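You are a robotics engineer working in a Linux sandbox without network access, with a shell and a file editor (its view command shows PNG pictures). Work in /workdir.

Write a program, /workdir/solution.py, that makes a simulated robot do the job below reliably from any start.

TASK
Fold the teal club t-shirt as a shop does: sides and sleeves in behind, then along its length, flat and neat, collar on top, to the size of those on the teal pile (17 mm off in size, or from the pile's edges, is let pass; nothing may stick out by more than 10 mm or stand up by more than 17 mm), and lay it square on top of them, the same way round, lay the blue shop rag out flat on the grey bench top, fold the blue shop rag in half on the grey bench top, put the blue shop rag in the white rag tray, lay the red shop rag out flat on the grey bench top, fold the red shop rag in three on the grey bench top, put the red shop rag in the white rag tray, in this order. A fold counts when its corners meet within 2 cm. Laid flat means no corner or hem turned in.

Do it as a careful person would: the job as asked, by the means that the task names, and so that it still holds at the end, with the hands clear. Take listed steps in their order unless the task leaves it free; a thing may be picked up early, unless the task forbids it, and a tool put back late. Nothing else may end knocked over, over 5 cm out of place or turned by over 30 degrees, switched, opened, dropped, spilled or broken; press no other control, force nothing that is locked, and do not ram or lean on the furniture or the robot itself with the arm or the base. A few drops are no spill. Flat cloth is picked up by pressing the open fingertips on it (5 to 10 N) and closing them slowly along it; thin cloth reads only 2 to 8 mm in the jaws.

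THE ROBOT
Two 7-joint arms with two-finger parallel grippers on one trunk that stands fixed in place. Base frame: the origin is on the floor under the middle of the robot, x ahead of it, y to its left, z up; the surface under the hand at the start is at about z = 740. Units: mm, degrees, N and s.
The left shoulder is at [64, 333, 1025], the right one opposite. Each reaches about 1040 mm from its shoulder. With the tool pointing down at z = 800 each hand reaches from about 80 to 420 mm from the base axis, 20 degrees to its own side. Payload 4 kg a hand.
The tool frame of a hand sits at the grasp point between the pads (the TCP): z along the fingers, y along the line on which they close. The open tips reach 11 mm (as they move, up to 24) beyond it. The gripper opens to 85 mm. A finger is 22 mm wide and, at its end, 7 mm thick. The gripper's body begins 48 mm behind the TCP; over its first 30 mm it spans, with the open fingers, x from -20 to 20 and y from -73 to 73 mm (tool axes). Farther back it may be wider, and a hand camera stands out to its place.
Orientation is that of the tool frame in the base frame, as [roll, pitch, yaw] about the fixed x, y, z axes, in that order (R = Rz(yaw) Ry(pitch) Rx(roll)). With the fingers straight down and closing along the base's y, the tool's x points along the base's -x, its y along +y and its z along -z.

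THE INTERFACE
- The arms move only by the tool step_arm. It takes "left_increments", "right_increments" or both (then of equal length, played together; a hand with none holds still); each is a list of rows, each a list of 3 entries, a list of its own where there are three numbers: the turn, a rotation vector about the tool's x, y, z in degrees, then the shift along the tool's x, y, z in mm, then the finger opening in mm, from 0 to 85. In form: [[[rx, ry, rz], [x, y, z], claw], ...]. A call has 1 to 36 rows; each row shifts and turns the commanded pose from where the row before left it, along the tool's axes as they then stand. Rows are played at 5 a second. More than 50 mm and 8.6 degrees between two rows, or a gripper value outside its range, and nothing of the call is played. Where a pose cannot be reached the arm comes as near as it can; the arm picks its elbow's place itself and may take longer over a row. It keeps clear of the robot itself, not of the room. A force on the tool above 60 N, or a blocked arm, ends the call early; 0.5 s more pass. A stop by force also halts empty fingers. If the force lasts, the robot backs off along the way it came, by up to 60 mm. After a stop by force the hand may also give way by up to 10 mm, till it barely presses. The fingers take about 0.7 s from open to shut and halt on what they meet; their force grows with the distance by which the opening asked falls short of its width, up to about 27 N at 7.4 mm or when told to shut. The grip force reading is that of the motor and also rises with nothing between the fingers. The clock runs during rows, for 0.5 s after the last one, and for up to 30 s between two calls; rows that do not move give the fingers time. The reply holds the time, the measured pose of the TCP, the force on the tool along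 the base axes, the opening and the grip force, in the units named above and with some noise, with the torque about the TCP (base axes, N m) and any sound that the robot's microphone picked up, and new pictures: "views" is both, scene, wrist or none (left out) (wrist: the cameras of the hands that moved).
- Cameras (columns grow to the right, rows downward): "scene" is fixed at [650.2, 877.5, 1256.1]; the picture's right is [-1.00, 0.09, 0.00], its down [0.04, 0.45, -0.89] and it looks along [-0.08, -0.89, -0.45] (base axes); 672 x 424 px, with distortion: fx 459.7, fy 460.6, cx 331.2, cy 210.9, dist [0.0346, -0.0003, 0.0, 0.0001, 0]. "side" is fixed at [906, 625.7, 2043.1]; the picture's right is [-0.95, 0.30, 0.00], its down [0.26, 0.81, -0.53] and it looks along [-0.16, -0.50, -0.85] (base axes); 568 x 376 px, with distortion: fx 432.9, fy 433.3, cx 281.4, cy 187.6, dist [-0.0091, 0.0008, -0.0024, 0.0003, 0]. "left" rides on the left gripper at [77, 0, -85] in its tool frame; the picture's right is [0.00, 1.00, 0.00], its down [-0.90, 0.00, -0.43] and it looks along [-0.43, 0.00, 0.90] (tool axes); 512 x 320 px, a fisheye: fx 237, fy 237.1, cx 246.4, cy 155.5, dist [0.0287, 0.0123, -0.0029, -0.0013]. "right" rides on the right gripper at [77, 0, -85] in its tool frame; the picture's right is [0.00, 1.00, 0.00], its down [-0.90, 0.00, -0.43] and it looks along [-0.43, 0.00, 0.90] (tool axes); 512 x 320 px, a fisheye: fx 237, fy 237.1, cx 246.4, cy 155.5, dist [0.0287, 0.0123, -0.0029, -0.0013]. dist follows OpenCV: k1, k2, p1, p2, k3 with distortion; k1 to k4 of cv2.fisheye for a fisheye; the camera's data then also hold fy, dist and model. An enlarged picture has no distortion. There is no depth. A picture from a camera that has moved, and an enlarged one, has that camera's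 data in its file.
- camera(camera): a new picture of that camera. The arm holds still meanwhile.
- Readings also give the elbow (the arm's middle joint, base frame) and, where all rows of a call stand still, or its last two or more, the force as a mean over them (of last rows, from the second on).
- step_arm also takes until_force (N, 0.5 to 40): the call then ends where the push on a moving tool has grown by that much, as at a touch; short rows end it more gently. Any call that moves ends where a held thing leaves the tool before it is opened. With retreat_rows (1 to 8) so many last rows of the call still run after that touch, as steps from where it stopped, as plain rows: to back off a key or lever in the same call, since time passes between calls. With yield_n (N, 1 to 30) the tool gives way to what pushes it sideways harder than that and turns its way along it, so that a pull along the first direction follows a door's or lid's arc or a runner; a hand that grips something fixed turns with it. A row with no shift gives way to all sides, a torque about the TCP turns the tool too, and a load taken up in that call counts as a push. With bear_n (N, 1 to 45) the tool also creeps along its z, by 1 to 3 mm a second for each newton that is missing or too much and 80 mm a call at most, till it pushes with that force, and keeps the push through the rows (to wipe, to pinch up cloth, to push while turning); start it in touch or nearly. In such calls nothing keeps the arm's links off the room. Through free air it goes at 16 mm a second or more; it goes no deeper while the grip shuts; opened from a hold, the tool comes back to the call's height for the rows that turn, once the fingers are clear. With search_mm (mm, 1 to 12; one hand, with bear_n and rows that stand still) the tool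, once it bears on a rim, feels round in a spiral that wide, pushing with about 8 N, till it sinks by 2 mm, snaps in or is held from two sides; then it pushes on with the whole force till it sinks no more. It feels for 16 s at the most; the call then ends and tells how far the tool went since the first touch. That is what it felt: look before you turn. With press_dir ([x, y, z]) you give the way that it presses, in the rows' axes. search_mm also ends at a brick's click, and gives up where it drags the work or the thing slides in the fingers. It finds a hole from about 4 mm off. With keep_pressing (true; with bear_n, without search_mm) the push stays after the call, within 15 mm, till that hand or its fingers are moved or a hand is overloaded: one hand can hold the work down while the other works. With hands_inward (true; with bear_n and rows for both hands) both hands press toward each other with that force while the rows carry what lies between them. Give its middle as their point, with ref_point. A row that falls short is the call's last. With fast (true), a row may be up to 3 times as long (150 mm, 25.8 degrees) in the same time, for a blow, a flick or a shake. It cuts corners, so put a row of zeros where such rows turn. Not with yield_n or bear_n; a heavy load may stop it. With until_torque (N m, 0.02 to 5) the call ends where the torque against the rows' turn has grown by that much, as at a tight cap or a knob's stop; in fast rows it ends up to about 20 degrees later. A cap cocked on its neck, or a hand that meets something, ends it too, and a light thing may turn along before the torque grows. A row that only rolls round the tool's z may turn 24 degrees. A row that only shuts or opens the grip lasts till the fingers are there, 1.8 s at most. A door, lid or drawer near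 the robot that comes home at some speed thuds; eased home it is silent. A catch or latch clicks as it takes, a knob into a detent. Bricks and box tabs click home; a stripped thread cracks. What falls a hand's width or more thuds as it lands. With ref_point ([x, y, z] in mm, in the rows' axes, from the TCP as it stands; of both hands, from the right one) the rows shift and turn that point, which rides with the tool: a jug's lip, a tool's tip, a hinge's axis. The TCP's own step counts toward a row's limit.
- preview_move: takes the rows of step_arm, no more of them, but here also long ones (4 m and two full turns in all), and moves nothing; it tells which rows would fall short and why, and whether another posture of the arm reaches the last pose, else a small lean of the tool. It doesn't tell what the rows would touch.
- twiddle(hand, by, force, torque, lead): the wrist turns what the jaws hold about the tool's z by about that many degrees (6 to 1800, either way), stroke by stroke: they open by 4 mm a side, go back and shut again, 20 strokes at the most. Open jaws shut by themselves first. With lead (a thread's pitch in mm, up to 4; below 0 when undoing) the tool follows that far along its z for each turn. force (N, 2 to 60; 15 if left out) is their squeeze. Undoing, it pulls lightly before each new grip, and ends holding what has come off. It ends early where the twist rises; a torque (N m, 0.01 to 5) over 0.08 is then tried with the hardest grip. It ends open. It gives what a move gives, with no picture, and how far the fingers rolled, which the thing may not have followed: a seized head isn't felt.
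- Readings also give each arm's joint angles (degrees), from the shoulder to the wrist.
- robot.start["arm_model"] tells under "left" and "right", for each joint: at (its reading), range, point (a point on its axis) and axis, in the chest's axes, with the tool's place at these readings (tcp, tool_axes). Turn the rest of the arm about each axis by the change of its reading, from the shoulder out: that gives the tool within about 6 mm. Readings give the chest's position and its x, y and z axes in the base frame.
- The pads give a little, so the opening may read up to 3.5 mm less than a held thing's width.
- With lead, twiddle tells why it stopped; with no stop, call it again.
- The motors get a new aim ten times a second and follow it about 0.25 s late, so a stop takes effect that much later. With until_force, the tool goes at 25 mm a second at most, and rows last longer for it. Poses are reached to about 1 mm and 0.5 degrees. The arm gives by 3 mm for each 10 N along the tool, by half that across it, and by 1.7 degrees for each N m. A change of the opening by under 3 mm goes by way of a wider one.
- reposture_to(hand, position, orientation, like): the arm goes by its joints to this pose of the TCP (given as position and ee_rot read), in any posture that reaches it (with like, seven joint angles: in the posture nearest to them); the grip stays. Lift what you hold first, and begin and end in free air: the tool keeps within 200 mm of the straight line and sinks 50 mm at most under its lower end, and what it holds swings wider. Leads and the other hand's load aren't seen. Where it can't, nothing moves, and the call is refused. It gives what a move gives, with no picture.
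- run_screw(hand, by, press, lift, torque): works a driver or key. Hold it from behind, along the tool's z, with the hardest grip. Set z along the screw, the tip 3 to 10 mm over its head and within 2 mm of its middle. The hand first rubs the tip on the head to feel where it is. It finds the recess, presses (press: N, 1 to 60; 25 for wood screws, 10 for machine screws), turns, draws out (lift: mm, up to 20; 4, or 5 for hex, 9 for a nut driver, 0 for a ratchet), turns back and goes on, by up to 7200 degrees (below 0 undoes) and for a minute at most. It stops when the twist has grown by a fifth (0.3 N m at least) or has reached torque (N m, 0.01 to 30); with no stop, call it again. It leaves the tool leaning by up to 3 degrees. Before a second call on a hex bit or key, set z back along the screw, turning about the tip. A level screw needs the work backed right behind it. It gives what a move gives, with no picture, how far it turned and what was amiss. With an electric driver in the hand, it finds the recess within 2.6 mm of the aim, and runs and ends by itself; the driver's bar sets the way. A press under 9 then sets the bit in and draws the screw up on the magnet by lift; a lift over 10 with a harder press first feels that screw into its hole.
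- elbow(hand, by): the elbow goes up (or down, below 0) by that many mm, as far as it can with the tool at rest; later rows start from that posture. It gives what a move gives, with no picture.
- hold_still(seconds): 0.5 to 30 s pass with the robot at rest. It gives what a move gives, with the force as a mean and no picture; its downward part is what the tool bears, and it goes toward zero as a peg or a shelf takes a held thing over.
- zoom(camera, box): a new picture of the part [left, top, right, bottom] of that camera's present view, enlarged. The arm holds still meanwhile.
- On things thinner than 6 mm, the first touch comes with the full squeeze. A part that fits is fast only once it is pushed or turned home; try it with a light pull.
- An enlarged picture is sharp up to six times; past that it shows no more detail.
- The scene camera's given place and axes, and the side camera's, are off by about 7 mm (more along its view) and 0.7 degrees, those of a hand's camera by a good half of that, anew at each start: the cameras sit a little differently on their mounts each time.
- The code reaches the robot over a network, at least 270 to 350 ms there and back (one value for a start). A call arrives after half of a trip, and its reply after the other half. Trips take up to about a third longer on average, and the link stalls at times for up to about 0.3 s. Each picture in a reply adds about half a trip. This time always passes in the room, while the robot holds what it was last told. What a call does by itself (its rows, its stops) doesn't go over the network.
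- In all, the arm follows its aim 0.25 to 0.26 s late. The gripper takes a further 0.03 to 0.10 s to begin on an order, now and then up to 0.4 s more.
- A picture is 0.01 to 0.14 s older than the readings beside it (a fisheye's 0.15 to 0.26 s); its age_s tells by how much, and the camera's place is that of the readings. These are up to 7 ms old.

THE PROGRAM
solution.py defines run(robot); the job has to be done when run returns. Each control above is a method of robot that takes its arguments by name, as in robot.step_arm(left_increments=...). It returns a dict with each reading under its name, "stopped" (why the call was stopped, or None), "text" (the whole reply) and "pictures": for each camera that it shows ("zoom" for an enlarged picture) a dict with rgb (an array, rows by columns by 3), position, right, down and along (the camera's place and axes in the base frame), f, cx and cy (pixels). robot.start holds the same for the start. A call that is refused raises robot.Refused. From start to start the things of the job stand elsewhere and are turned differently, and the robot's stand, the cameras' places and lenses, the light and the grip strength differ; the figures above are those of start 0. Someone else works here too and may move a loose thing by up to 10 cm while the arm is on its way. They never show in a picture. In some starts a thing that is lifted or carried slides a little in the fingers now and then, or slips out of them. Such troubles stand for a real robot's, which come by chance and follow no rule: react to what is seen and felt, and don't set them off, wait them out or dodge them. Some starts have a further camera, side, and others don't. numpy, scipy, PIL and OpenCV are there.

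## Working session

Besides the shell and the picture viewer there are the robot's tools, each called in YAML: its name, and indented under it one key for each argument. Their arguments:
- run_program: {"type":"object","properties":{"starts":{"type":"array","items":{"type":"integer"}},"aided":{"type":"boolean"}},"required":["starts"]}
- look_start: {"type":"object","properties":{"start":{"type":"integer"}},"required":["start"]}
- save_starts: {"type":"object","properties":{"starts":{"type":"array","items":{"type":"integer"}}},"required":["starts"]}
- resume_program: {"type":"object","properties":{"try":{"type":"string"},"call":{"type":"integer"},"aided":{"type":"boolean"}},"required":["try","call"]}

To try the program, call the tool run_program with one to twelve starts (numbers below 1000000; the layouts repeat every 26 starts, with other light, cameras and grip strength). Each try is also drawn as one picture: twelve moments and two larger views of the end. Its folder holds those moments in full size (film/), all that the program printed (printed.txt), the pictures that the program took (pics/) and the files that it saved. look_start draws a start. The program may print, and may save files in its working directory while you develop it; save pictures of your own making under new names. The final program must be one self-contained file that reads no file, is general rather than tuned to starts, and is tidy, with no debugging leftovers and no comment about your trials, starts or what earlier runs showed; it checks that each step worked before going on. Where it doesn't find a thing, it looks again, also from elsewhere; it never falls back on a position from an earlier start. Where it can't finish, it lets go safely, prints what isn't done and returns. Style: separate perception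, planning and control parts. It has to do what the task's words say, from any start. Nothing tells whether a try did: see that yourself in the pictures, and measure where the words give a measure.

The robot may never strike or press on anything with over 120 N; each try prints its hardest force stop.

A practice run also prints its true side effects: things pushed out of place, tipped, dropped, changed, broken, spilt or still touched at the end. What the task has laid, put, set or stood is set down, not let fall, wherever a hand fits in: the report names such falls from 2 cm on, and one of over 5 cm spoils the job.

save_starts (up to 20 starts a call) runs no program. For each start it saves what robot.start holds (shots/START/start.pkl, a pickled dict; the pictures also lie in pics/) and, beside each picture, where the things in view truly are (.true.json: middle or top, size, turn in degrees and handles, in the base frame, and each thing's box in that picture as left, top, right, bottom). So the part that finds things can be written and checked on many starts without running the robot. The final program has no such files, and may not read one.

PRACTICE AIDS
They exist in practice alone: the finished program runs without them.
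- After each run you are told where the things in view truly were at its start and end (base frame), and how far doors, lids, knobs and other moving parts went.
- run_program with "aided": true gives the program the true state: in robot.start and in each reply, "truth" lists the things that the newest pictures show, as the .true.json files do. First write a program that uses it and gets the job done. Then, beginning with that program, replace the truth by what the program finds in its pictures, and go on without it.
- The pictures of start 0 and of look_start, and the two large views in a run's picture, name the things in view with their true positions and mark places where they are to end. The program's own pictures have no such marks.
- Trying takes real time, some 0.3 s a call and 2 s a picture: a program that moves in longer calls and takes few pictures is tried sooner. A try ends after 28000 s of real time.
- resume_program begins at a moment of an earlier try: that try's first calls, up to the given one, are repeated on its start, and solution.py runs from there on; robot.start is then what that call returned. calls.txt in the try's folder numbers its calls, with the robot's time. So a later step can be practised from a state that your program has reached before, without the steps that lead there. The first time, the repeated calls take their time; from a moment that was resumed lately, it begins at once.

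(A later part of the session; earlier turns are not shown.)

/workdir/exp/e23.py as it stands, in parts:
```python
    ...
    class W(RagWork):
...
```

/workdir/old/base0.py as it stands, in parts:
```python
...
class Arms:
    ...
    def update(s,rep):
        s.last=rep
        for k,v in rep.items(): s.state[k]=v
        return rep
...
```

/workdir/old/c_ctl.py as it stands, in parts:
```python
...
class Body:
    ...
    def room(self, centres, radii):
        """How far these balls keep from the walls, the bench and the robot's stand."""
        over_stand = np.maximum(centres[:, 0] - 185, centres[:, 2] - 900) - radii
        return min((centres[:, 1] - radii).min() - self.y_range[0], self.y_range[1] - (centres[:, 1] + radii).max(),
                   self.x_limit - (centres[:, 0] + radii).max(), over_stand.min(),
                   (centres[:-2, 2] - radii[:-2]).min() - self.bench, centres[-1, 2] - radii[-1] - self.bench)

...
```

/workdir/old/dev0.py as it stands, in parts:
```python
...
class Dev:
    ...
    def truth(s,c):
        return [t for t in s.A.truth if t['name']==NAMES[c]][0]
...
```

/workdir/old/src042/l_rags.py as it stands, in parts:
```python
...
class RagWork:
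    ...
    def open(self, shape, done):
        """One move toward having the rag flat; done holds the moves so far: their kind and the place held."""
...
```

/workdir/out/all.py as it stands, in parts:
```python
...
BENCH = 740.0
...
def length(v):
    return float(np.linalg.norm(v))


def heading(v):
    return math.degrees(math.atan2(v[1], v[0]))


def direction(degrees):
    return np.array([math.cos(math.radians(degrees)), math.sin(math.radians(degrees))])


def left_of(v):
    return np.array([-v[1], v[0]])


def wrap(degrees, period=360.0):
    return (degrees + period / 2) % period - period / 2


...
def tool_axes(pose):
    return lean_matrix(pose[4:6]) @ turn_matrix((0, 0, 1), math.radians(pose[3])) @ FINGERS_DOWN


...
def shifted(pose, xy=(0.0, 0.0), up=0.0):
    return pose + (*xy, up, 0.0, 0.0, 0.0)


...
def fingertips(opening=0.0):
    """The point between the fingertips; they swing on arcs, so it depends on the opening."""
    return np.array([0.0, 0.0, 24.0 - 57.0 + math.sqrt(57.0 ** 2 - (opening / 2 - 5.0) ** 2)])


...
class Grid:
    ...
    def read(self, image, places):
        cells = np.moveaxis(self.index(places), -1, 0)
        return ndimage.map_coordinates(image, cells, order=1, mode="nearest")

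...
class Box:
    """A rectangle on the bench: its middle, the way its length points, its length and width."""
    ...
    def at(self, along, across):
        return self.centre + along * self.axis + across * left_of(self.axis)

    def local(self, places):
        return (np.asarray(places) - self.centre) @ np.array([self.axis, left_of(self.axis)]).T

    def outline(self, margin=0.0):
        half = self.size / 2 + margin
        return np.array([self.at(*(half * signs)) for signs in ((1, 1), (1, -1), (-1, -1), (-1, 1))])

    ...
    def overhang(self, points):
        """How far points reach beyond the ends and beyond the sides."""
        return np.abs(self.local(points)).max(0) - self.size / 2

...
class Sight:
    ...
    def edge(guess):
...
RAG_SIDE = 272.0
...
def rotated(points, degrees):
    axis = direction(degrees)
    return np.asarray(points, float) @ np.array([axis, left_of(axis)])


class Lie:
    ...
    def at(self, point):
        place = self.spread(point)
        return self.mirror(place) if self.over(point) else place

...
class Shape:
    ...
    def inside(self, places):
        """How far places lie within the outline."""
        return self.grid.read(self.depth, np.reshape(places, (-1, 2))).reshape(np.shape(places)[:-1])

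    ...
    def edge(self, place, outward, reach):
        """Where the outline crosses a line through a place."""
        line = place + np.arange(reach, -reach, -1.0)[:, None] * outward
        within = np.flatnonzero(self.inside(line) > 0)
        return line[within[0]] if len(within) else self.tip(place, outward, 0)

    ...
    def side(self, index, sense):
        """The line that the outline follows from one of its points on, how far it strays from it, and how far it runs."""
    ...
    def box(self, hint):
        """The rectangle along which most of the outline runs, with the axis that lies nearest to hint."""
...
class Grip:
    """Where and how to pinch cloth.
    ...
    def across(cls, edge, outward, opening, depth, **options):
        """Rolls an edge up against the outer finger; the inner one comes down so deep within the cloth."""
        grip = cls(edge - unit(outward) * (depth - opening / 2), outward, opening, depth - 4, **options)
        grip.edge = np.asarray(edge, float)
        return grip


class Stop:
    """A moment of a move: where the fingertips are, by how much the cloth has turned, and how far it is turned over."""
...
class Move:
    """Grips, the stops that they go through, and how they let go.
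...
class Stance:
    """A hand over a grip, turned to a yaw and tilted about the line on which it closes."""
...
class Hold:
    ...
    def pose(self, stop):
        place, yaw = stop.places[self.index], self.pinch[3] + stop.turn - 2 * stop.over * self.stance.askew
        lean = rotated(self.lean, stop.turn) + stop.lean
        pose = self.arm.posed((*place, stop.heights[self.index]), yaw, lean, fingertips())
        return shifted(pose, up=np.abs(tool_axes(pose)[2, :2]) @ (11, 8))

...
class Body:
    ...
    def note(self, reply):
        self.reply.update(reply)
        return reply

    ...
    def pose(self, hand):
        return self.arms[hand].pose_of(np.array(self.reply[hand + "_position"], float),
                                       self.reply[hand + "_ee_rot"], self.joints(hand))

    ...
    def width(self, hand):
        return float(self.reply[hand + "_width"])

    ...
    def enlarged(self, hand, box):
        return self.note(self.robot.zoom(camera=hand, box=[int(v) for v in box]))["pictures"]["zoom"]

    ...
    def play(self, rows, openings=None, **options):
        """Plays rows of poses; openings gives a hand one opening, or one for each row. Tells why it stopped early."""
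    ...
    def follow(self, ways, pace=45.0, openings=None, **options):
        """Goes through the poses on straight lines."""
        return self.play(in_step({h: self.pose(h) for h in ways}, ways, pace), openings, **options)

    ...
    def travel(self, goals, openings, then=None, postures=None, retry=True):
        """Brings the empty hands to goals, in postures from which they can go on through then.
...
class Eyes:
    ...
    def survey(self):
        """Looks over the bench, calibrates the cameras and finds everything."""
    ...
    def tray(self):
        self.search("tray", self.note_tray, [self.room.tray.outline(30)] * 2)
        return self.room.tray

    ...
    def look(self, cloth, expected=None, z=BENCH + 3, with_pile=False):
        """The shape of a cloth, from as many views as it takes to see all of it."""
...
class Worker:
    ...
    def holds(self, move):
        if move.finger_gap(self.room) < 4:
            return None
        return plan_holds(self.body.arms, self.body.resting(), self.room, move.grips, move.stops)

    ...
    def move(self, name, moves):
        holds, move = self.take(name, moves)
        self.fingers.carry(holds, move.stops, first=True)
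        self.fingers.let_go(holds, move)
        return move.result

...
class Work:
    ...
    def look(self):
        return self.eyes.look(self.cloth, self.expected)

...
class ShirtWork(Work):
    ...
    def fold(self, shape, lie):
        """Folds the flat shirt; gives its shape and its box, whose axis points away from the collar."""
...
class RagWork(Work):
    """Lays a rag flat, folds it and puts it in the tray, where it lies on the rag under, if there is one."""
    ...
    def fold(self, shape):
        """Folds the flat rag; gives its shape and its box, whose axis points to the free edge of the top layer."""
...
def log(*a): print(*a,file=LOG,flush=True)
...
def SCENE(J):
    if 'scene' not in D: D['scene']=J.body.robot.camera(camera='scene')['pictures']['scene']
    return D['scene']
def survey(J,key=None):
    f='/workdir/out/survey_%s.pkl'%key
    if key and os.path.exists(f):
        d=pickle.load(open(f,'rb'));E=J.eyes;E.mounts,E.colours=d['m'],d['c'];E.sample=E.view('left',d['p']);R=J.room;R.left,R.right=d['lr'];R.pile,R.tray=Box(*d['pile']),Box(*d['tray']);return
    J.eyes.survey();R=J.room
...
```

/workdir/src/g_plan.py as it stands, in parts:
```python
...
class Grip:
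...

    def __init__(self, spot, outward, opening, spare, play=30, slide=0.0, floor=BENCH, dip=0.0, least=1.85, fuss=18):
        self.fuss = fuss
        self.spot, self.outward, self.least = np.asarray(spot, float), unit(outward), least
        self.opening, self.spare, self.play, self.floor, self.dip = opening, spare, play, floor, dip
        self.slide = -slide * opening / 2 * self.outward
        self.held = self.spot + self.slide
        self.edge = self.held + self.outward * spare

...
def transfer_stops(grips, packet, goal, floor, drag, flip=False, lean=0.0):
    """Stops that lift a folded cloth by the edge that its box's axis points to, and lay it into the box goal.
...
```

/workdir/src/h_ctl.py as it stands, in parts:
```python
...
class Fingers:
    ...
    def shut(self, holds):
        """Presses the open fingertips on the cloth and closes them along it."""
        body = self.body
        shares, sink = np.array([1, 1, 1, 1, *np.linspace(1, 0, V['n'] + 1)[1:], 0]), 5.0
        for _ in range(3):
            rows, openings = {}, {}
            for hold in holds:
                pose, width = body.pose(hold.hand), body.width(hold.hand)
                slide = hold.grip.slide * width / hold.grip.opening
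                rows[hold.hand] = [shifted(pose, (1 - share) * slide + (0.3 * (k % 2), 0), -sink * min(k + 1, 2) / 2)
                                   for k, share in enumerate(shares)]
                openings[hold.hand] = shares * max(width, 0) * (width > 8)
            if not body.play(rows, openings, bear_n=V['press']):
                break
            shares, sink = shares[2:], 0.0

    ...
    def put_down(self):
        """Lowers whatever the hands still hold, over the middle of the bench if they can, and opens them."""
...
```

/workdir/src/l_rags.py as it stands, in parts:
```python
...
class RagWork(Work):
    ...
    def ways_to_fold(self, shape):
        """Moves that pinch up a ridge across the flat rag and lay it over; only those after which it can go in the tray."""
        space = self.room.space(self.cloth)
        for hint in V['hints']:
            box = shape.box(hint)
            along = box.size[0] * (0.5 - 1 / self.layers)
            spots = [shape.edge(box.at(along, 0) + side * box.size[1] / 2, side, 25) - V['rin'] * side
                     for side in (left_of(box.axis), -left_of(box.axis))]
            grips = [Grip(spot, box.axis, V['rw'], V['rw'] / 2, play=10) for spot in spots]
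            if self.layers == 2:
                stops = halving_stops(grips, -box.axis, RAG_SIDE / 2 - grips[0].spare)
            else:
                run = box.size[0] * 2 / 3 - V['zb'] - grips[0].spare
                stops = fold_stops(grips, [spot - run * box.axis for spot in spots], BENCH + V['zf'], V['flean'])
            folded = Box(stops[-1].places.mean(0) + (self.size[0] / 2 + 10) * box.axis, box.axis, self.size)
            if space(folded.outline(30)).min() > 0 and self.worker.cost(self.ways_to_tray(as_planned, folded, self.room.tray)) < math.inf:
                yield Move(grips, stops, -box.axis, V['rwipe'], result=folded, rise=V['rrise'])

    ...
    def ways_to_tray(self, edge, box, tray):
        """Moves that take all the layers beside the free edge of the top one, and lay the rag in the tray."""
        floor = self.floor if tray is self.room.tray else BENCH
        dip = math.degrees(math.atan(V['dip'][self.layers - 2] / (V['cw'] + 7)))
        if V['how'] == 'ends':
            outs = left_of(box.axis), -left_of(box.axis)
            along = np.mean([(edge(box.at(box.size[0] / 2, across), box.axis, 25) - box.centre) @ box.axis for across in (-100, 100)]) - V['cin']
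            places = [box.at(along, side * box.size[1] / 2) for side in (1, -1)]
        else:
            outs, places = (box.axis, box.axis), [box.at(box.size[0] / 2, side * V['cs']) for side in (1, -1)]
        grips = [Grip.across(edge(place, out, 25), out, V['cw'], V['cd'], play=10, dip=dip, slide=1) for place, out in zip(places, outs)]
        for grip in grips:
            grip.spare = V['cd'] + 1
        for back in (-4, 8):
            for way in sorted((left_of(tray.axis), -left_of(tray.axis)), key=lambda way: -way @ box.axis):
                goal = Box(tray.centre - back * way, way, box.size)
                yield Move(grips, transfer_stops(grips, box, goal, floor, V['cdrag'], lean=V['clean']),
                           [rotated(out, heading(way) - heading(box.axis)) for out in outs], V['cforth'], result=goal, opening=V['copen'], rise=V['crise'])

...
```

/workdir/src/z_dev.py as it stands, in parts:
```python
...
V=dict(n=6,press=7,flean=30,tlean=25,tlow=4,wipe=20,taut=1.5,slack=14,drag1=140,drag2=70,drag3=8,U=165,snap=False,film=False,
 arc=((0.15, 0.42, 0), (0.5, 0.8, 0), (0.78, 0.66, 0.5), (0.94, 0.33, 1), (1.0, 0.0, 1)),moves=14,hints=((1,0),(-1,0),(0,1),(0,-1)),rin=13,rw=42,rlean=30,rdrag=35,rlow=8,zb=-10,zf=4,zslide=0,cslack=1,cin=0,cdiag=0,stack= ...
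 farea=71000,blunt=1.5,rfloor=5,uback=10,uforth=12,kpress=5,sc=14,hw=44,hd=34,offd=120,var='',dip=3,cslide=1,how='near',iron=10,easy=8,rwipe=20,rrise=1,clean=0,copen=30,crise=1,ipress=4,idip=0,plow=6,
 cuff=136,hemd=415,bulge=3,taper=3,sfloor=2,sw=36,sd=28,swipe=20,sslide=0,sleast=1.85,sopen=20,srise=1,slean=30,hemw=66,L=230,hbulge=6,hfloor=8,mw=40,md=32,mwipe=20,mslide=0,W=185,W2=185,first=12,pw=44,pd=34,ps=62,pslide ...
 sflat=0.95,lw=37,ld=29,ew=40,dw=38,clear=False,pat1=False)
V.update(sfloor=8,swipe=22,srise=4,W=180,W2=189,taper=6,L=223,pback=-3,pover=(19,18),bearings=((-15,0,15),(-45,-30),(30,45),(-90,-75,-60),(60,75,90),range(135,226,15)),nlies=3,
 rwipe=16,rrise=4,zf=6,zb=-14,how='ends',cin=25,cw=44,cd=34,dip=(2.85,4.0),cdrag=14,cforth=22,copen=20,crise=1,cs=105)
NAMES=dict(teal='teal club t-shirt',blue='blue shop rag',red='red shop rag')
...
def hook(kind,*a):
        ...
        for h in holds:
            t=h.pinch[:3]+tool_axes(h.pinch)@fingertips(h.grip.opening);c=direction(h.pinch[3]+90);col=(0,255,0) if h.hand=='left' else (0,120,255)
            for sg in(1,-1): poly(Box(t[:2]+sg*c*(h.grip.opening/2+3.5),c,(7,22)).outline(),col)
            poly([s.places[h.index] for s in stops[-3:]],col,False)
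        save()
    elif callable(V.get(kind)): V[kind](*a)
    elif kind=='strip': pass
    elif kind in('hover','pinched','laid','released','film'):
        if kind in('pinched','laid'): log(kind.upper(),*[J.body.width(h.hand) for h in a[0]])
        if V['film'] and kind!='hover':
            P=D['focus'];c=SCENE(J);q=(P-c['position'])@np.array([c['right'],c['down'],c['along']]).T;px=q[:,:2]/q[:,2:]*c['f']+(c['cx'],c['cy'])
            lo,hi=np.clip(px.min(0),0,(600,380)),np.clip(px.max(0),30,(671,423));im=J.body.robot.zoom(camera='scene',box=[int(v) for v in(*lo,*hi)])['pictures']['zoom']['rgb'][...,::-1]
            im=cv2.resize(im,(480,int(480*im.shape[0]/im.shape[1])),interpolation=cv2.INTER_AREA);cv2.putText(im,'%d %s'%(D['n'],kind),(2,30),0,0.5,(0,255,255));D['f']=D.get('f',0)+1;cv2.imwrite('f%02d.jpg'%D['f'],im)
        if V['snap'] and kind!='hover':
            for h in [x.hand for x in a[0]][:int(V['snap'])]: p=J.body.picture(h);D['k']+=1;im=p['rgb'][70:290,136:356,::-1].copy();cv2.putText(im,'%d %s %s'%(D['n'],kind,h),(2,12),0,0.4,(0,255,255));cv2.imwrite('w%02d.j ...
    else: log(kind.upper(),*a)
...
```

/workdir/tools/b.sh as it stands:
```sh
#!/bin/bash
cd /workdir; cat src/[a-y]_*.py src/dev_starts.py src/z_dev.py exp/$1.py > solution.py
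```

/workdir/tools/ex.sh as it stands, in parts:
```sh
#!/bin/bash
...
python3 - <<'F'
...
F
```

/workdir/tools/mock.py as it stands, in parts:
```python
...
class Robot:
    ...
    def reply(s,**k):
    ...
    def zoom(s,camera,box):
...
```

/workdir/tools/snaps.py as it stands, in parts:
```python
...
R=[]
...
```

```bash
cd /workdir; cat > exp/e25.py <<'E'
def probe(J,label,grip,forces=(7,20)):
    B=J.body;holds=J.holds(Move([grip],[Stop(grip.spot,BENCH+50)],grip.outward,0));h=holds[0];hand=h.hand
    B.travel({hand:h.pinch},{hand:grip.opening},{hand:h.way},{hand:h.posture})
    r0=B.note(B.robot.hold_still(seconds=0.5));T0=np.array(r0[hand+'_ft_torque']);F0=np.array(r0[hand+'_force']);out=[]
    for k,f in enumerate(forces):
        p=B.pose(hand);B.play({hand:[shifted(p,(0.3*(i%2),0),-5*(k==0)) for i in range(8)]},bear_n=f,keep_pressing=True)
        r=B.note(B.robot.hold_still(seconds=0.6));p=B.pose(hand);ax=tool_axes(p);j=ax[:,1]*np.sign(ax[:2,1]@grip.outward);w=B.width(hand)
        tips=[(p[:3]+ax@fingertips(w)+s*j*(w/2+3.5))[2]-BENCH for s in(1,-1)];F=np.array(r[hand+'_force'])-F0;T=np.array(r[hand+'_ft_torque'])-T0
        out.append('F %.1f arm %.0f outer %.2f inner %.2f w %.1f'%(F[2],1000*(T@np.cross(j,(0,0,1)))/F[2],*tips,w))
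    B.follow({hand:[shifted(B.pose(hand),up=20)]});print(label,hand,*out,sep=' | ')
def main(J,start):
    R=D['R'];survey(J,'s8');W=RagWork(J,'blue',2,9999)
    shape=J.eyes.look('blue',np.array([[370,0],[660,0],[660,280],[370,280.]]))
    b=shape.box((1,0));out=left_of(b.axis)
    probe(J,'1 layer',Grip(b.at(0,80),out,44,0,play=0))
    log('VAR F2');shape,box=W.fold(shape);out=left_of(box.axis);out*=np.sign(out[1]);e=shape.edge(box.at(40,0)+136*out,out,25)
    probe(J,'bench',Grip(e+50*out,out,44,0,play=0));probe(J,'bench 16',Grip(e+50*out,out,16,0,play=0));probe(J,'2 layers',Grip(e-50*out,out,44,0,play=0))
    for dip in(0,2,3.2,4.5): probe(J,'edge %.1f'%dip,Grip.across(e,out,44,34,play=0,dip=dip))
    print(R.t,R.n)
E
tools/b.sh e25
```

```text
(no output)
```

resume_program:
  try: "026_start8"
  call: 72
  aided: true

```text
start 8: the program ran to its end; ended at 321 s after 66 calls; force stops 0; side effects: none; picture: runs/044_start8/film.png
truly, at the start (base frame, mm): teal club t-shirt middle [430.0, 137.0, 772.0], its own corners (two of the hem, then the upper outer ends) [[428.0, 216.0, 741.0], [434.0, 144.0, 741.0], [330.0, 91.0, 741.0], [509.0, 189.0, 741.0]], the middle of its top edge [405.0, 54.0, 745.0], 21% lying open; blue shop rag middle [636.0, 497.0, 765.0], its own corners [[679.0, 426.0, 741.0], [665.0, 538.0, 741.0], [529.0, 528.0, 786.0], [575.0, 391.0, 750.0]], 27% lying open; grey bench top top [610.0, 90.0, 740.0], turned -90.0 degrees; white rag tray top [328.0, -214.0, 744.0], turned 87.0 degrees; red shop rag middle [587.0, -344.0, 761.0], its own corners [[575.0, -344.0, 741.0], [520.0, -306.0, 761.0], [517.0, -348.0, 768.0], [706.0, -402.0, 752.0]], 22% lying open; white rag tray middle [328.0, -214.0, 754.0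], turned 87.0 degrees
truly, at the end (base frame, mm): teal club t-shirt middle [817.0, 67.0, 754.0], its own corners (two of the hem, then the upper outer ends) [[801.0, 102.0, 748.0], [759.0, -142.0, 742.0], [823.0, -85.0, 757.0], [853.0, 268.0, 741.0]], the middle of its top edge [896.0, 40.0, 742.0], 40% lying open; blue shop rag middle [594.0, 134.0, 742.0], its own corners [[521.0, 268.0, 741.0], [519.0, 263.0, 741.0], [540.0, -9.0, 744.0], [544.0, -8.0, 741.0]], 52% lying open; grey bench top top [610.0, 90.0, 740.0], turned -90.0 degrees; white rag tray top [328.0, -214.0, 744.0], turned 87.0 degrees; red shop rag middle [587.0, -344.0, 761.0], its own corners [[575.0, -344.0, 741.0], [520.0, -306.0, 761.0], [517.0, -348.0, 768.0], [706.0, -402.0, 752.0]], 22% lying open; folded club t-shirt middle [465.0, 477.0, 771.0], turned -90.0 degrees; folded club t-shirt middle [476.0, 479.0, 750.0], turned -93.0 degrees; white rag tray middle [328.0, -214.0, 754.0], turned 87.0 degrees; fan racer board middle [670.0, 290.0, 387.0], turned -90.0 degrees
1 layer | left | F 6.7 arm 2 outer 1.80 inner 1.71 w 45.0 | F 20.5 arm 13 outer 1.71 inner 1.52 w 46.0
bench | left | F 7.6 arm -1 outer 0.48 inner 0.48 w 43.9 | F 19.6 arm 4 outer 0.36 inner 0.18 w 45.7
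bench 16 | left | F 6.4 arm -6 outer 0.41 inner 0.33 w 15.5 | F 20.2 arm -0 outer 0.35 inner 0.23 w 16.4
2 layers | left | F 6.6 arm 13 outer 2.95 inner 3.13 w 44.3 | F 21.2 arm 13 outer 3.10 inner 3.00 w 46.2
edge 0.0 | left | F 7.1 arm -34 outer 2.55 inner 2.82 w 44.6 | F 18.6 arm -0 outer 0.85 inner 1.13 w 47.6
edge 2.0 | left | F 6.7 arm -23 outer 0.71 inner 2.80 w 44.9 | F 20.6 arm 2 outer 0.46 inner 2.24 w 46.7
edge 3.2 | left | F 7.6 arm 15 outer 0.50 inner 3.28 w 44.4 | F 21.2 arm 13 outer 0.39 inner 2.92 w 46.7
edge 4.5 | left | F 6.9 arm 27 outer 0.36 inner 4.14 w 44.6 | F 21.3 arm 14 outer -0.43 inner 3.09 w 47.6
320.5 66
```

```bash
cd /workdir; python3 - <<'E'
import re
def sub(f,a,b,n=1):
    s=open(f).read();assert s.count(a)>=1,(f,a);open(f,'w').write(s.replace(a,b) if n==0 else s.replace(a,b,n))
sub('src/g_plan.py',"least=1.85, fuss=18):\n        self.fuss = fuss","least=1.85, fuss=18, press=7.0):\n        self.fuss, self.press = fuss, press")
sub('src/h_ctl.py',"bear_n=V['press']):","bear_n=holds[0].grip.press):")
sub('src/l_rags.py',"""        dip = math.degrees(math.atan(V['dip'][self.layers - 2] / (V['cw'] + 7)))
""","""        dip = V['dip'][self.layers - 2]
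""")
sub('src/l_rags.py',"play=10, dip=dip, slide=1) for","play=10, dip=dip, slide=V['cslide'], press=V['cpress']) for")
sub('src/l_rags.py',"""key=lambda way: -way @ box.axis):
                goal = Box(tray.centre - back * way, way, box.size)
                yield Move(grips, transfer_stops(grips, box, goal, floor, V['cdrag'], lean=V['clean']),
                           [rotated(out, heading(way) - heading(box.axis)) for out in outs], V['cforth'], result=goal, opening=V['copen'], rise=V['crise'])""",
"""key=lambda way: (-1) ** V['cflip'] * -way @ box.axis):
                goal = Box(tray.centre - back * way, way, box.size)
                yield Move(grips, transfer_stops(grips, box, goal, floor, V['cdrag'], V['cflip'], lean=V['clean']),
                           [rotated(out, heading(way) - heading(box.axis)) for out in outs], V['cforth'], V['cunroll'], result=goal, opening=V['copen'], rise=V['crise'])""")
sub('src/l_rags.py',"            along = box.size[0] * (0.5 - 1 / self.layers)\n","            along = box.size[0] / 2 - V['top'][self.layers - 2] * box.size[0] / RAG_SIDE\n")
sub('src/l_rags.py',"run = box.size[0] * 2 / 3 - V['zb'] - grips[0].spare","run = box.size[0] / 2 + along - V['zb'] - grips[0].spare")
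sub('src/z_dev.py',"dip=(2.85,4.0),","dip=(2.0,3.0),cpress=18,cflip=0,cunroll=False,top=(136,85),")
E
cat > exp/e26.py <<'E'
def worst(J,W,box,order):
    t=D['R'].truth[NAMES[W.cloth]];P=np.array(t['own_corners'],float);C=box.local(P[:,:2])[order]
    if W.layers==2: return np.array([length(C[0]-C[2]),length(C[1]-C[3])])
    sg=-np.sign(C[:2,0].mean());E=np.c_[sg*C[:,0]+45,136-np.abs(C[:,1])];E[2:,0]=90-E[2:,0];return np.linalg.norm(E,axis=1)
def main(J,start):
    k=int(open('/workdir/exp/count').read());open('/workdir/exp/count','w').write(str(k+1))
    S=eval(open('/workdir/exp/spec.txt').read().split('\n')[k]);R=D['R'];print(S);log('SPEC',S)
    survey(J,'s8');n=S.pop('n',2);reps=S.pop('reps',3);W=RagWork(J,'blue',n,-1);film=S.pop('film',0);snap=S.pop('snap',0);tray=S.pop('tray',0);V['snap']=S.pop('fsnap',0);seq=S.pop('seq',[{}])
    V.update(S);V['laid0']=None
    shape=J.eyes.look('blue',np.array([[370,0],[660,0],[660,280],[370,280.]]));P0=np.array(R.truth[NAMES['blue']]['own_corners'],float);b0=shape.box((1,0))
    log('VAR F%d'%n);shape,box=W.fold(shape);L0=Box(b0.centre,box.axis,b0.size).local(P0[:,:2]);order=np.lexsort((L0[:,1]>0,L0[:,0]>0))
    print('fold',worst(J,W,box,order),box.size,R.t)
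    for i in range(reps):
        V.update(film=film>i,snap=snap>i);log('VAR T%d.%d'%(n,i));V.update(seq[min(i,len(seq)-1)])
        to=J.room.tray if tray and i==reps-1 else Box(np.array([540.,120]),left_of(direction(10*(-1)**i)),(330,400))
        try: goal=J.move('put',W.ways_to_tray(shape.edge,box,to))
        except Trouble as e: print('TROUBLE',e);log('TROUBLE',e);J.fingers.put_down();return
        shape=J.eyes.look('blue',goal.outline(),z=BENCH+5);box=shape.box(goal.axis);hook('box',box,box.overhang(shape.rim),shape.inside(box.outline()))
        w=worst(J,W,box,order);print('T',i,w,box.size,'off',goal.local(box.centre),'h',R.truth[NAMES['blue']]['top_z']-740,R.t,D['w'][-2:])
        if w.max()>30: return
E
python3 - <<'E'
s=open('/workdir/src/z_dev.py').read()
s=s.replace("if kind in('pinched','laid'): log(kind.upper(),*[J.body.width(h.hand) for h in a[0]])","if kind in('pinched','laid'): D.setdefault('w',[]).append([J.body.width(h.hand) for h in a[0]]);log(kind.upper(),*D['w'][-1])")
open('/workdir/src/z_dev.py','w').write(s)
E
cat > exp/spec.txt <<'E'
dict(n=2,how='edge',cw=48,cd=37,cs=112,cflip=1,cforth=30,clean=25,crise=2,reps=3,snap=1)
dict(n=2,how='edge',cw=48,cd=37,cs=112,cunroll=True,cforth=12,clean=0,reps=3,snap=1)
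dict(n=3,how='edge',cw=48,cd=37,cs=112,cflip=1,cforth=30,clean=25,crise=2,reps=2,snap=1)
E
echo 0 > exp/count; tools/b.sh e26
```

```text
(no output)
```

resume_program:
  try: "026_start8"
  call: 72
  aided: true

```text
start 8: the program ran to its end; ended at 249 s after 21 calls; force stops 0; side effects: none; picture: runs/045_start8/film.png
truly, at the start (base frame, mm): teal club t-shirt middle [430.0, 137.0, 772.0], its own corners (two of the hem, then the upper outer ends) [[428.0, 216.0, 741.0], [434.0, 144.0, 741.0], [330.0, 91.0, 741.0], [509.0, 189.0, 741.0]], the middle of its top edge [405.0, 54.0, 745.0], 21% lying open; blue shop rag middle [636.0, 497.0, 765.0], its own corners [[679.0, 426.0, 741.0], [665.0, 538.0, 741.0], [529.0, 528.0, 786.0], [575.0, 391.0, 750.0]], 27% lying open; grey bench top top [610.0, 90.0, 740.0], turned -90.0 degrees; white rag tray top [328.0, -214.0, 744.0], turned 87.0 degrees; red shop rag middle [587.0, -344.0, 761.0], its own corners [[575.0, -344.0, 741.0], [520.0, -306.0, 761.0], [517.0, -348.0, 768.0], [706.0, -402.0, 752.0]], 22% lying open; white rag tray middle [328.0, -214.0, 754.0], turned 87.0 degrees
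truly, at the end (base frame, mm): teal club t-shirt middle [817.0, 67.0, 754.0], its own corners (two of the hem, then the upper outer ends) [[801.0, 102.0, 748.0], [759.0, -142.0, 742.0], [823.0, -85.0, 757.0], [853.0, 268.0, 741.0]], the middle of its top edge [896.0, 40.0, 742.0], 40% lying open; blue shop rag middle [553.0, 126.0, 744.0], its own corners [[533.0, 262.0, 741.0], [593.0, 271.0, 754.0], [651.0, 3.0, 754.0], [587.0, -3.0, 741.0]], 51% lying open; grey bench top top [610.0, 90.0, 740.0], turned -90.0 degrees; white rag tray top [328.0, -214.0, 744.0], turned 87.0 degrees; red shop rag middle [587.0, -344.0, 761.0], its own corners [[575.0, -344.0, 741.0], [520.0, -306.0, 761.0], [517.0, -348.0, 768.0], [706.0, -402.0, 752.0]], 22% lying open; white rag tray middle [328.0, -214.0, 754.0], turned 87.0 degrees; folded club t-shirt middle [465.0, 477.0, 771.0], turned -90.0 degrees
{'n': 2, 'how': 'edge', 'cw': 48, 'cd': 37, 'cs': 112, 'cflip': 1, 'cforth': 30, 'clean': 25, 'crise': 2, 'reps': 3, 'snap': 1}
fold [2.2 8. ] [137.8 277. ] 220.0
T 0 [60.7 64.3] [133.9 278.6] off [14.1  1.9] h 18.0 247.8 [[4.9, 4.0], [4.3, 2.7]]
```

```bash
cd /workdir; tools/ex.sh 045; grep -v "^LOOK" runs/045_start8/log.txt | tail -22 | cut -c1-220
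```

```text
PINCHED 6.3 2.4 LAID 2.6 2.4 PINCHED 4.9 4.0 LAID 4.3 2.7 
LAID 2.6 2.4
  #7 step_arm 7  t 215.9 l [662 265 824] F[ 0.5 -0.6 -1. ] w19.6 q[ -3  78 -48] r [678  10 824] F[-0.2 -0.5 -0.2] w19.6 q[ 20  73 -18]
  #8 step_arm 15  t 220.0 l [ 493  129 1043] F[-0.5  0.  -0.3] w85.0 q[  2  21 -37] r [ 390 -379 1082] F[0.1 0.  0.8] w85.3 q[-21   4 -13]
  #9 camera left  t 
  #10 zoom left  t 
BOX [594.2 132.1] -175.0 [137.8 277. ] [1.2 3.1] [-1.1 -3.5  0.6  1.5]
VAR T2.0
PLAN put #10 r [537.  15.] [275.   2.   0.] -> [594.  16.] [280. -15.   2.] l [516. 238.] [95.  2.  0.] -> [553. 236.] [100. -25.  -4.]
  #11 step_arm 15  t 225.8 l [528 239 769] F[0.2 0.  0.5] w48.3 q[-15  52 -43] r [552  15 769] F[ 0.2 -0.3  0.8] w48.6 q[ 27  56 -18]
  #12 step_arm 11 {'bear_n': 18} t 228.8 l [552 238 766] F[-3.5 -0.7 19. ] w4.0 q[-14  54 -42] r [577  21 766] F[-4.8 -0.8 19.1] w4.9 q[ 26  59 -18]
PINCHED 4.9 4.0
  #13 camera right  t 
  #14 step_arm 36  t 237.3 l [531 234 797] F[ 1.1 -0.6 -0.4] w3.0 q[-13  65 -46] r [570   6 794] F[-0.8  0.7 -0.6] w3.2 q[ 23  72 -22]
  #15 step_arm 4  t 239.0 l [561 240 764] F[-7.   0.5 11.9] w2.7 q[-11  71 -44] r [597  11 765] F[-7.1 -2.4 15.3] w4.3 q[ 23  74 -22]
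LAID 4.3 2.7
  #16 camera right  t 
  #17 step_arm 7  t 243.1 l [592 246 816] F[0.3 0.4 0.5] w19.4 q[ -9  70 -44] r [628  16 812] F[ 0.6 -0.2  0.3] w21.2 q[ 27  82 -21]
  #18 camera right  t 
  #19 step_arm 15  t 247.8 l [ 463  120 1042] F[ 0.8  0.1 -0.1] w85.2 q[  6  17 -33] r [ 391 -380 1079] F[-0.1 -0.1  0.2] w84.9 q[-25   4 -17]
  #20 camera left  t 
  #21 zoom left  t 
BOX [557.5 125. ] 12.6 [133.9 278.6] [5.7 4.7] [-3.1 -0.8  0.2  4.1]
```

View /workdir/out/c.png

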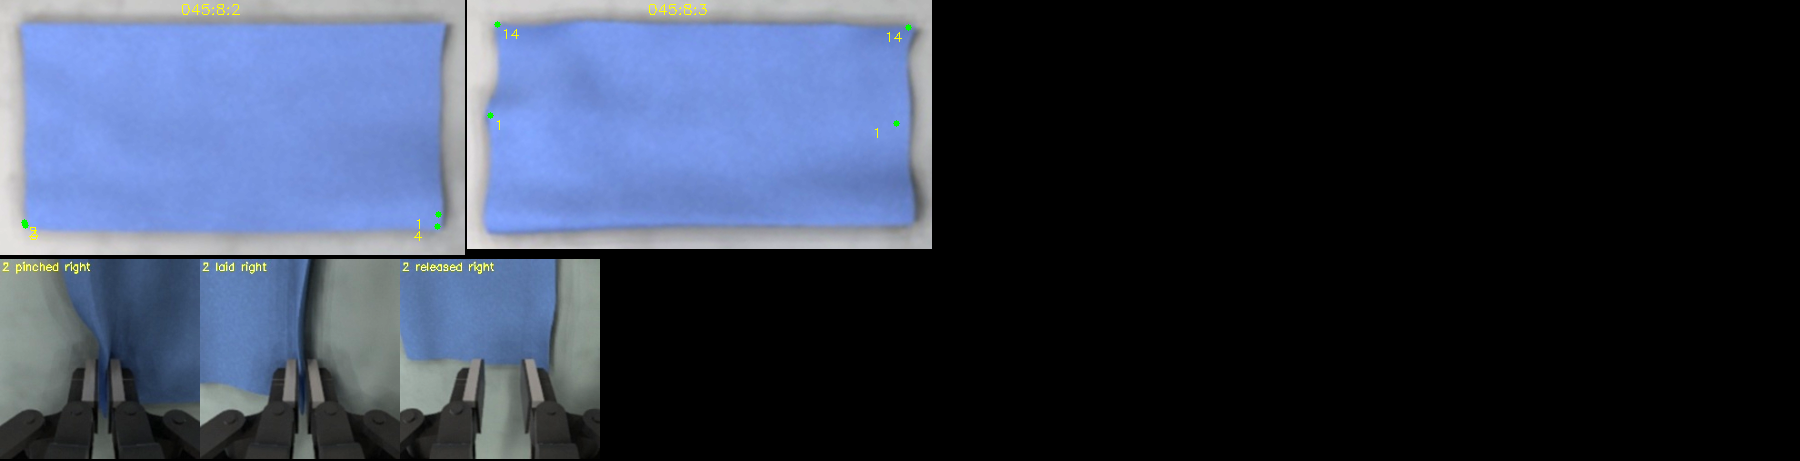

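```bash
cd /workdir; cat > exp/e27.py <<'E'
def shot(J,hand,label,P):
    B=J.body;c=SCENE(J);P=np.array([(*P,740)])+[(45,0,0),(-45,0,0),(0,0,45),(0,30,0)];q=(P-c['position'])@np.array([c['right'],c['down'],c['along']]).T;px=q[:,:2]/q[:,2:]*c['f']+(c['cx'],c['cy']);m=px.mean(0)
    ims=[B.robot.zoom(camera='scene',box=[int(v) for v in(*(m-32),*(m+32))])['pictures']['zoom']['rgb'],B.enlarged(hand,(176,130,316,270))['rgb']]
    im=np.vstack([cv2.resize(i[...,::-1],(330,330),interpolation=cv2.INTER_AREA) for i in ims]);im=np.clip(im*1.5,0,255).astype(np.uint8)
    C=np.array(D['R'].truth[NAMES['blue']]['own_corners']);print(label,B.width(hand),B.reply[hand+'_force'],(C[np.argsort(np.linalg.norm(C[:,:2]-P[0,:2],axis=1))[:2]]-P[0]+(45,0,0)).round().tolist())
    cv2.putText(im,'%s %.1f'%(label,B.width(hand)),(4,20),0,0.6,(0,255,255),1);D['k']+=1;cv2.imwrite('w%02d.jpg'%D['k'],im)
def trial(J,hand,e,out,yaw,cw,cd,dip,press,slide=1):
    B=J.body;g=Grip.across(e,out,cw,cd,dip=dip,slide=slide);yaw=yaw+wrap(heading(out)-90-yaw,180);p=Stance(hand,B.arms[hand],J.room,g,yaw,0).pose
    B.travel({hand:p},{hand:cw});B.play({hand:[shifted(p,(0.3*(i%2),0),-5) for i in range(5)]},bear_n=press,keep_pressing=True)
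    for a,b in((1,0.67),(0.67,0.4),(0.4,0)):
        p=B.pose(hand);S=np.r_[np.linspace(a,b,4)[1:],b]
        B.play({hand:[shifted(p,(a-s)*g.slide+(0.3*(k%2),0)) for k,s in enumerate(S)]},{hand:S*cw},bear_n=press,keep_pressing=True);shot(J,hand,'%.1f'%b,e-out*20)
    B.follow({hand:[shifted(B.pose(hand),-5*out,25)]},10);shot(J,hand,'lift',e-out*20)
    B.follow({hand:[shifted(B.pose(hand),5*out,-21)]},10)
    B.play({hand:[shifted(B.pose(hand),o*out,u) for o,u in((0,0),(0,0),(10,0),(20,1),(30,1),(30,16))]},{hand:20});shot(J,hand,'go',e-out*20)
def main(J,start):
    R=D['R'];survey(J,'s8');W=RagWork(J,'blue',2,-1)
    shape=J.eyes.look('blue',np.array([[370,0],[660,0],[660,280],[370,280.]]))
    log('VAR F2');shape,box=W.fold(shape);side=left_of(box.axis);side*=np.sign(side[1])
    trial(J,'left',shape.edge(box.centre+68*box.axis+120*side,box.axis,25),box.axis,270,48,37,2,18)
    trial(J,'right',shape.edge(box.centre+68*box.axis-120*side,box.axis,25),box.axis,90,48,37,3,7)
E
tools/b.sh e27
```

```text
(no output)
```

resume_program:
  try: "026_start8"
  call: 72
  aided: true

```text
start 8: the program ran to its end; ended at 267 s after 47 calls; force stops 0; side effects: rag blue is still touched; picture: runs/046_start8/film.png
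truly, at the start (base frame, mm): teal club t-shirt middle [430.0, 137.0, 772.0], its own corners (two of the hem, then the upper outer ends) [[428.0, 216.0, 741.0], [434.0, 144.0, 741.0], [330.0, 91.0, 741.0], [509.0, 189.0, 741.0]], the middle of its top edge [405.0, 54.0, 745.0], 21% lying open; blue shop rag middle [636.0, 497.0, 765.0], its own corners [[679.0, 426.0, 741.0], [665.0, 538.0, 741.0], [529.0, 528.0, 786.0], [575.0, 391.0, 750.0]], 27% lying open; grey bench top top [610.0, 90.0, 740.0], turned -90.0 degrees; white rag tray top [328.0, -214.0, 744.0], turned 87.0 degrees; red shop rag middle [587.0, -344.0, 761.0], its own corners [[575.0, -344.0, 741.0], [520.0, -306.0, 761.0], [517.0, -348.0, 768.0], [706.0, -402.0, 752.0]], 22% lying open; white rag tray middle [328.0, -214.0, 754.0], turned 87.0 degrees
truly, at the end (base frame, mm): teal club t-shirt middle [817.0, 67.0, 754.0], its own corners (two of the hem, then the upper outer ends) [[801.0, 102.0, 748.0], [759.0, -142.0, 742.0], [823.0, -85.0, 757.0], [853.0, 268.0, 741.0]], the middle of its top edge [896.0, 40.0, 742.0], 40% lying open; blue shop rag middle [574.0, 135.0, 743.0], its own corners [[496.0, 263.0, 743.0], [502.0, 257.0, 746.0], [536.0, -5.0, 765.0], [535.0, -1.0, 742.0]], 51% lying open; grey bench top top [610.0, 90.0, 740.0], turned -90.0 degrees; white rag tray top [328.0, -214.0, 744.0], turned 87.0 degrees; red shop rag middle [587.0, -344.0, 761.0], its own corners [[575.0, -344.0, 741.0], [520.0, -306.0, 761.0], [517.0, -348.0, 768.0], [706.0, -402.0, 752.0]], 22% lying open; white rag tray middle [328.0, -214.0, 754.0], turned 87.0 degrees; folded club t-shirt middle [465.0, 477.0, 771.0], turned -90.0 degrees; folded club t-shirt middle [476.0, 479.0, 750.0],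 turned -93.0 degrees
0.7 34.2 [-3.5, 2.0, 19.9] [[-11.0, 15.0, 5.0], [-13.0, 19.0, 2.0]]
0.4 21.3 [-1.3, 1.8, 19.2] [[3.0, 11.0, 3.0], [3.0, 15.0, 2.0]]
0.0 4.1 [-4.5, -0.8, 19.2] [[18.0, 9.0, 10.0], [18.0, 12.0, 11.0]]
lift 3.8 [-0.8, 0.2, 0.8] [[22.0, 10.0, 26.0], [23.0, 14.0, 28.0]]
go 20.0 [-0.5, -0.1, 0.8] [[-20.0, 9.0, 21.0], [-28.0, 14.0, 7.0]]
0.7 32.3 [-2.3, -1.1, 8.8] [[-7.0, -8.0, 3.0], [-11.0, -14.0, 8.0]]
0.4 19.6 [-0.9, 0.9, 6.9] [[11.0, -3.0, 3.0], [1.0, -11.0, 10.0]]
0.0 4.1 [-0.8, 0.3, 7.0] [[18.0, -2.0, 7.0], [18.0, -9.0, 5.0]]
lift 4.1 [0.3, 0.0, 0.0] [[23.0, -3.0, 27.0], [22.0, -10.0, 25.0]]
go 20.1 [-0.4, 0.4, -0.3] [[-20.0, -14.0, 25.0], [-21.0, -10.0, 2.0]]
```

```bash
cd /workdir; cat > tools/w.py <<'E'
import cv2,glob,sys,numpy as np
k=int(sys.argv[2]);ims=[cv2.imread(f) for f in sorted(glob.glob(f'runs/{sys.argv[1]}_*/w*.jpg'))]
while len(ims)%k: ims.append(ims[0]*0)
cv2.imwrite('out/c.png',np.vstack([np.hstack(ims[i:i+k]) for i in range(0,len(ims),k)]))
E
python3 tools/w.py 046 5
```

```text
(no output)
```

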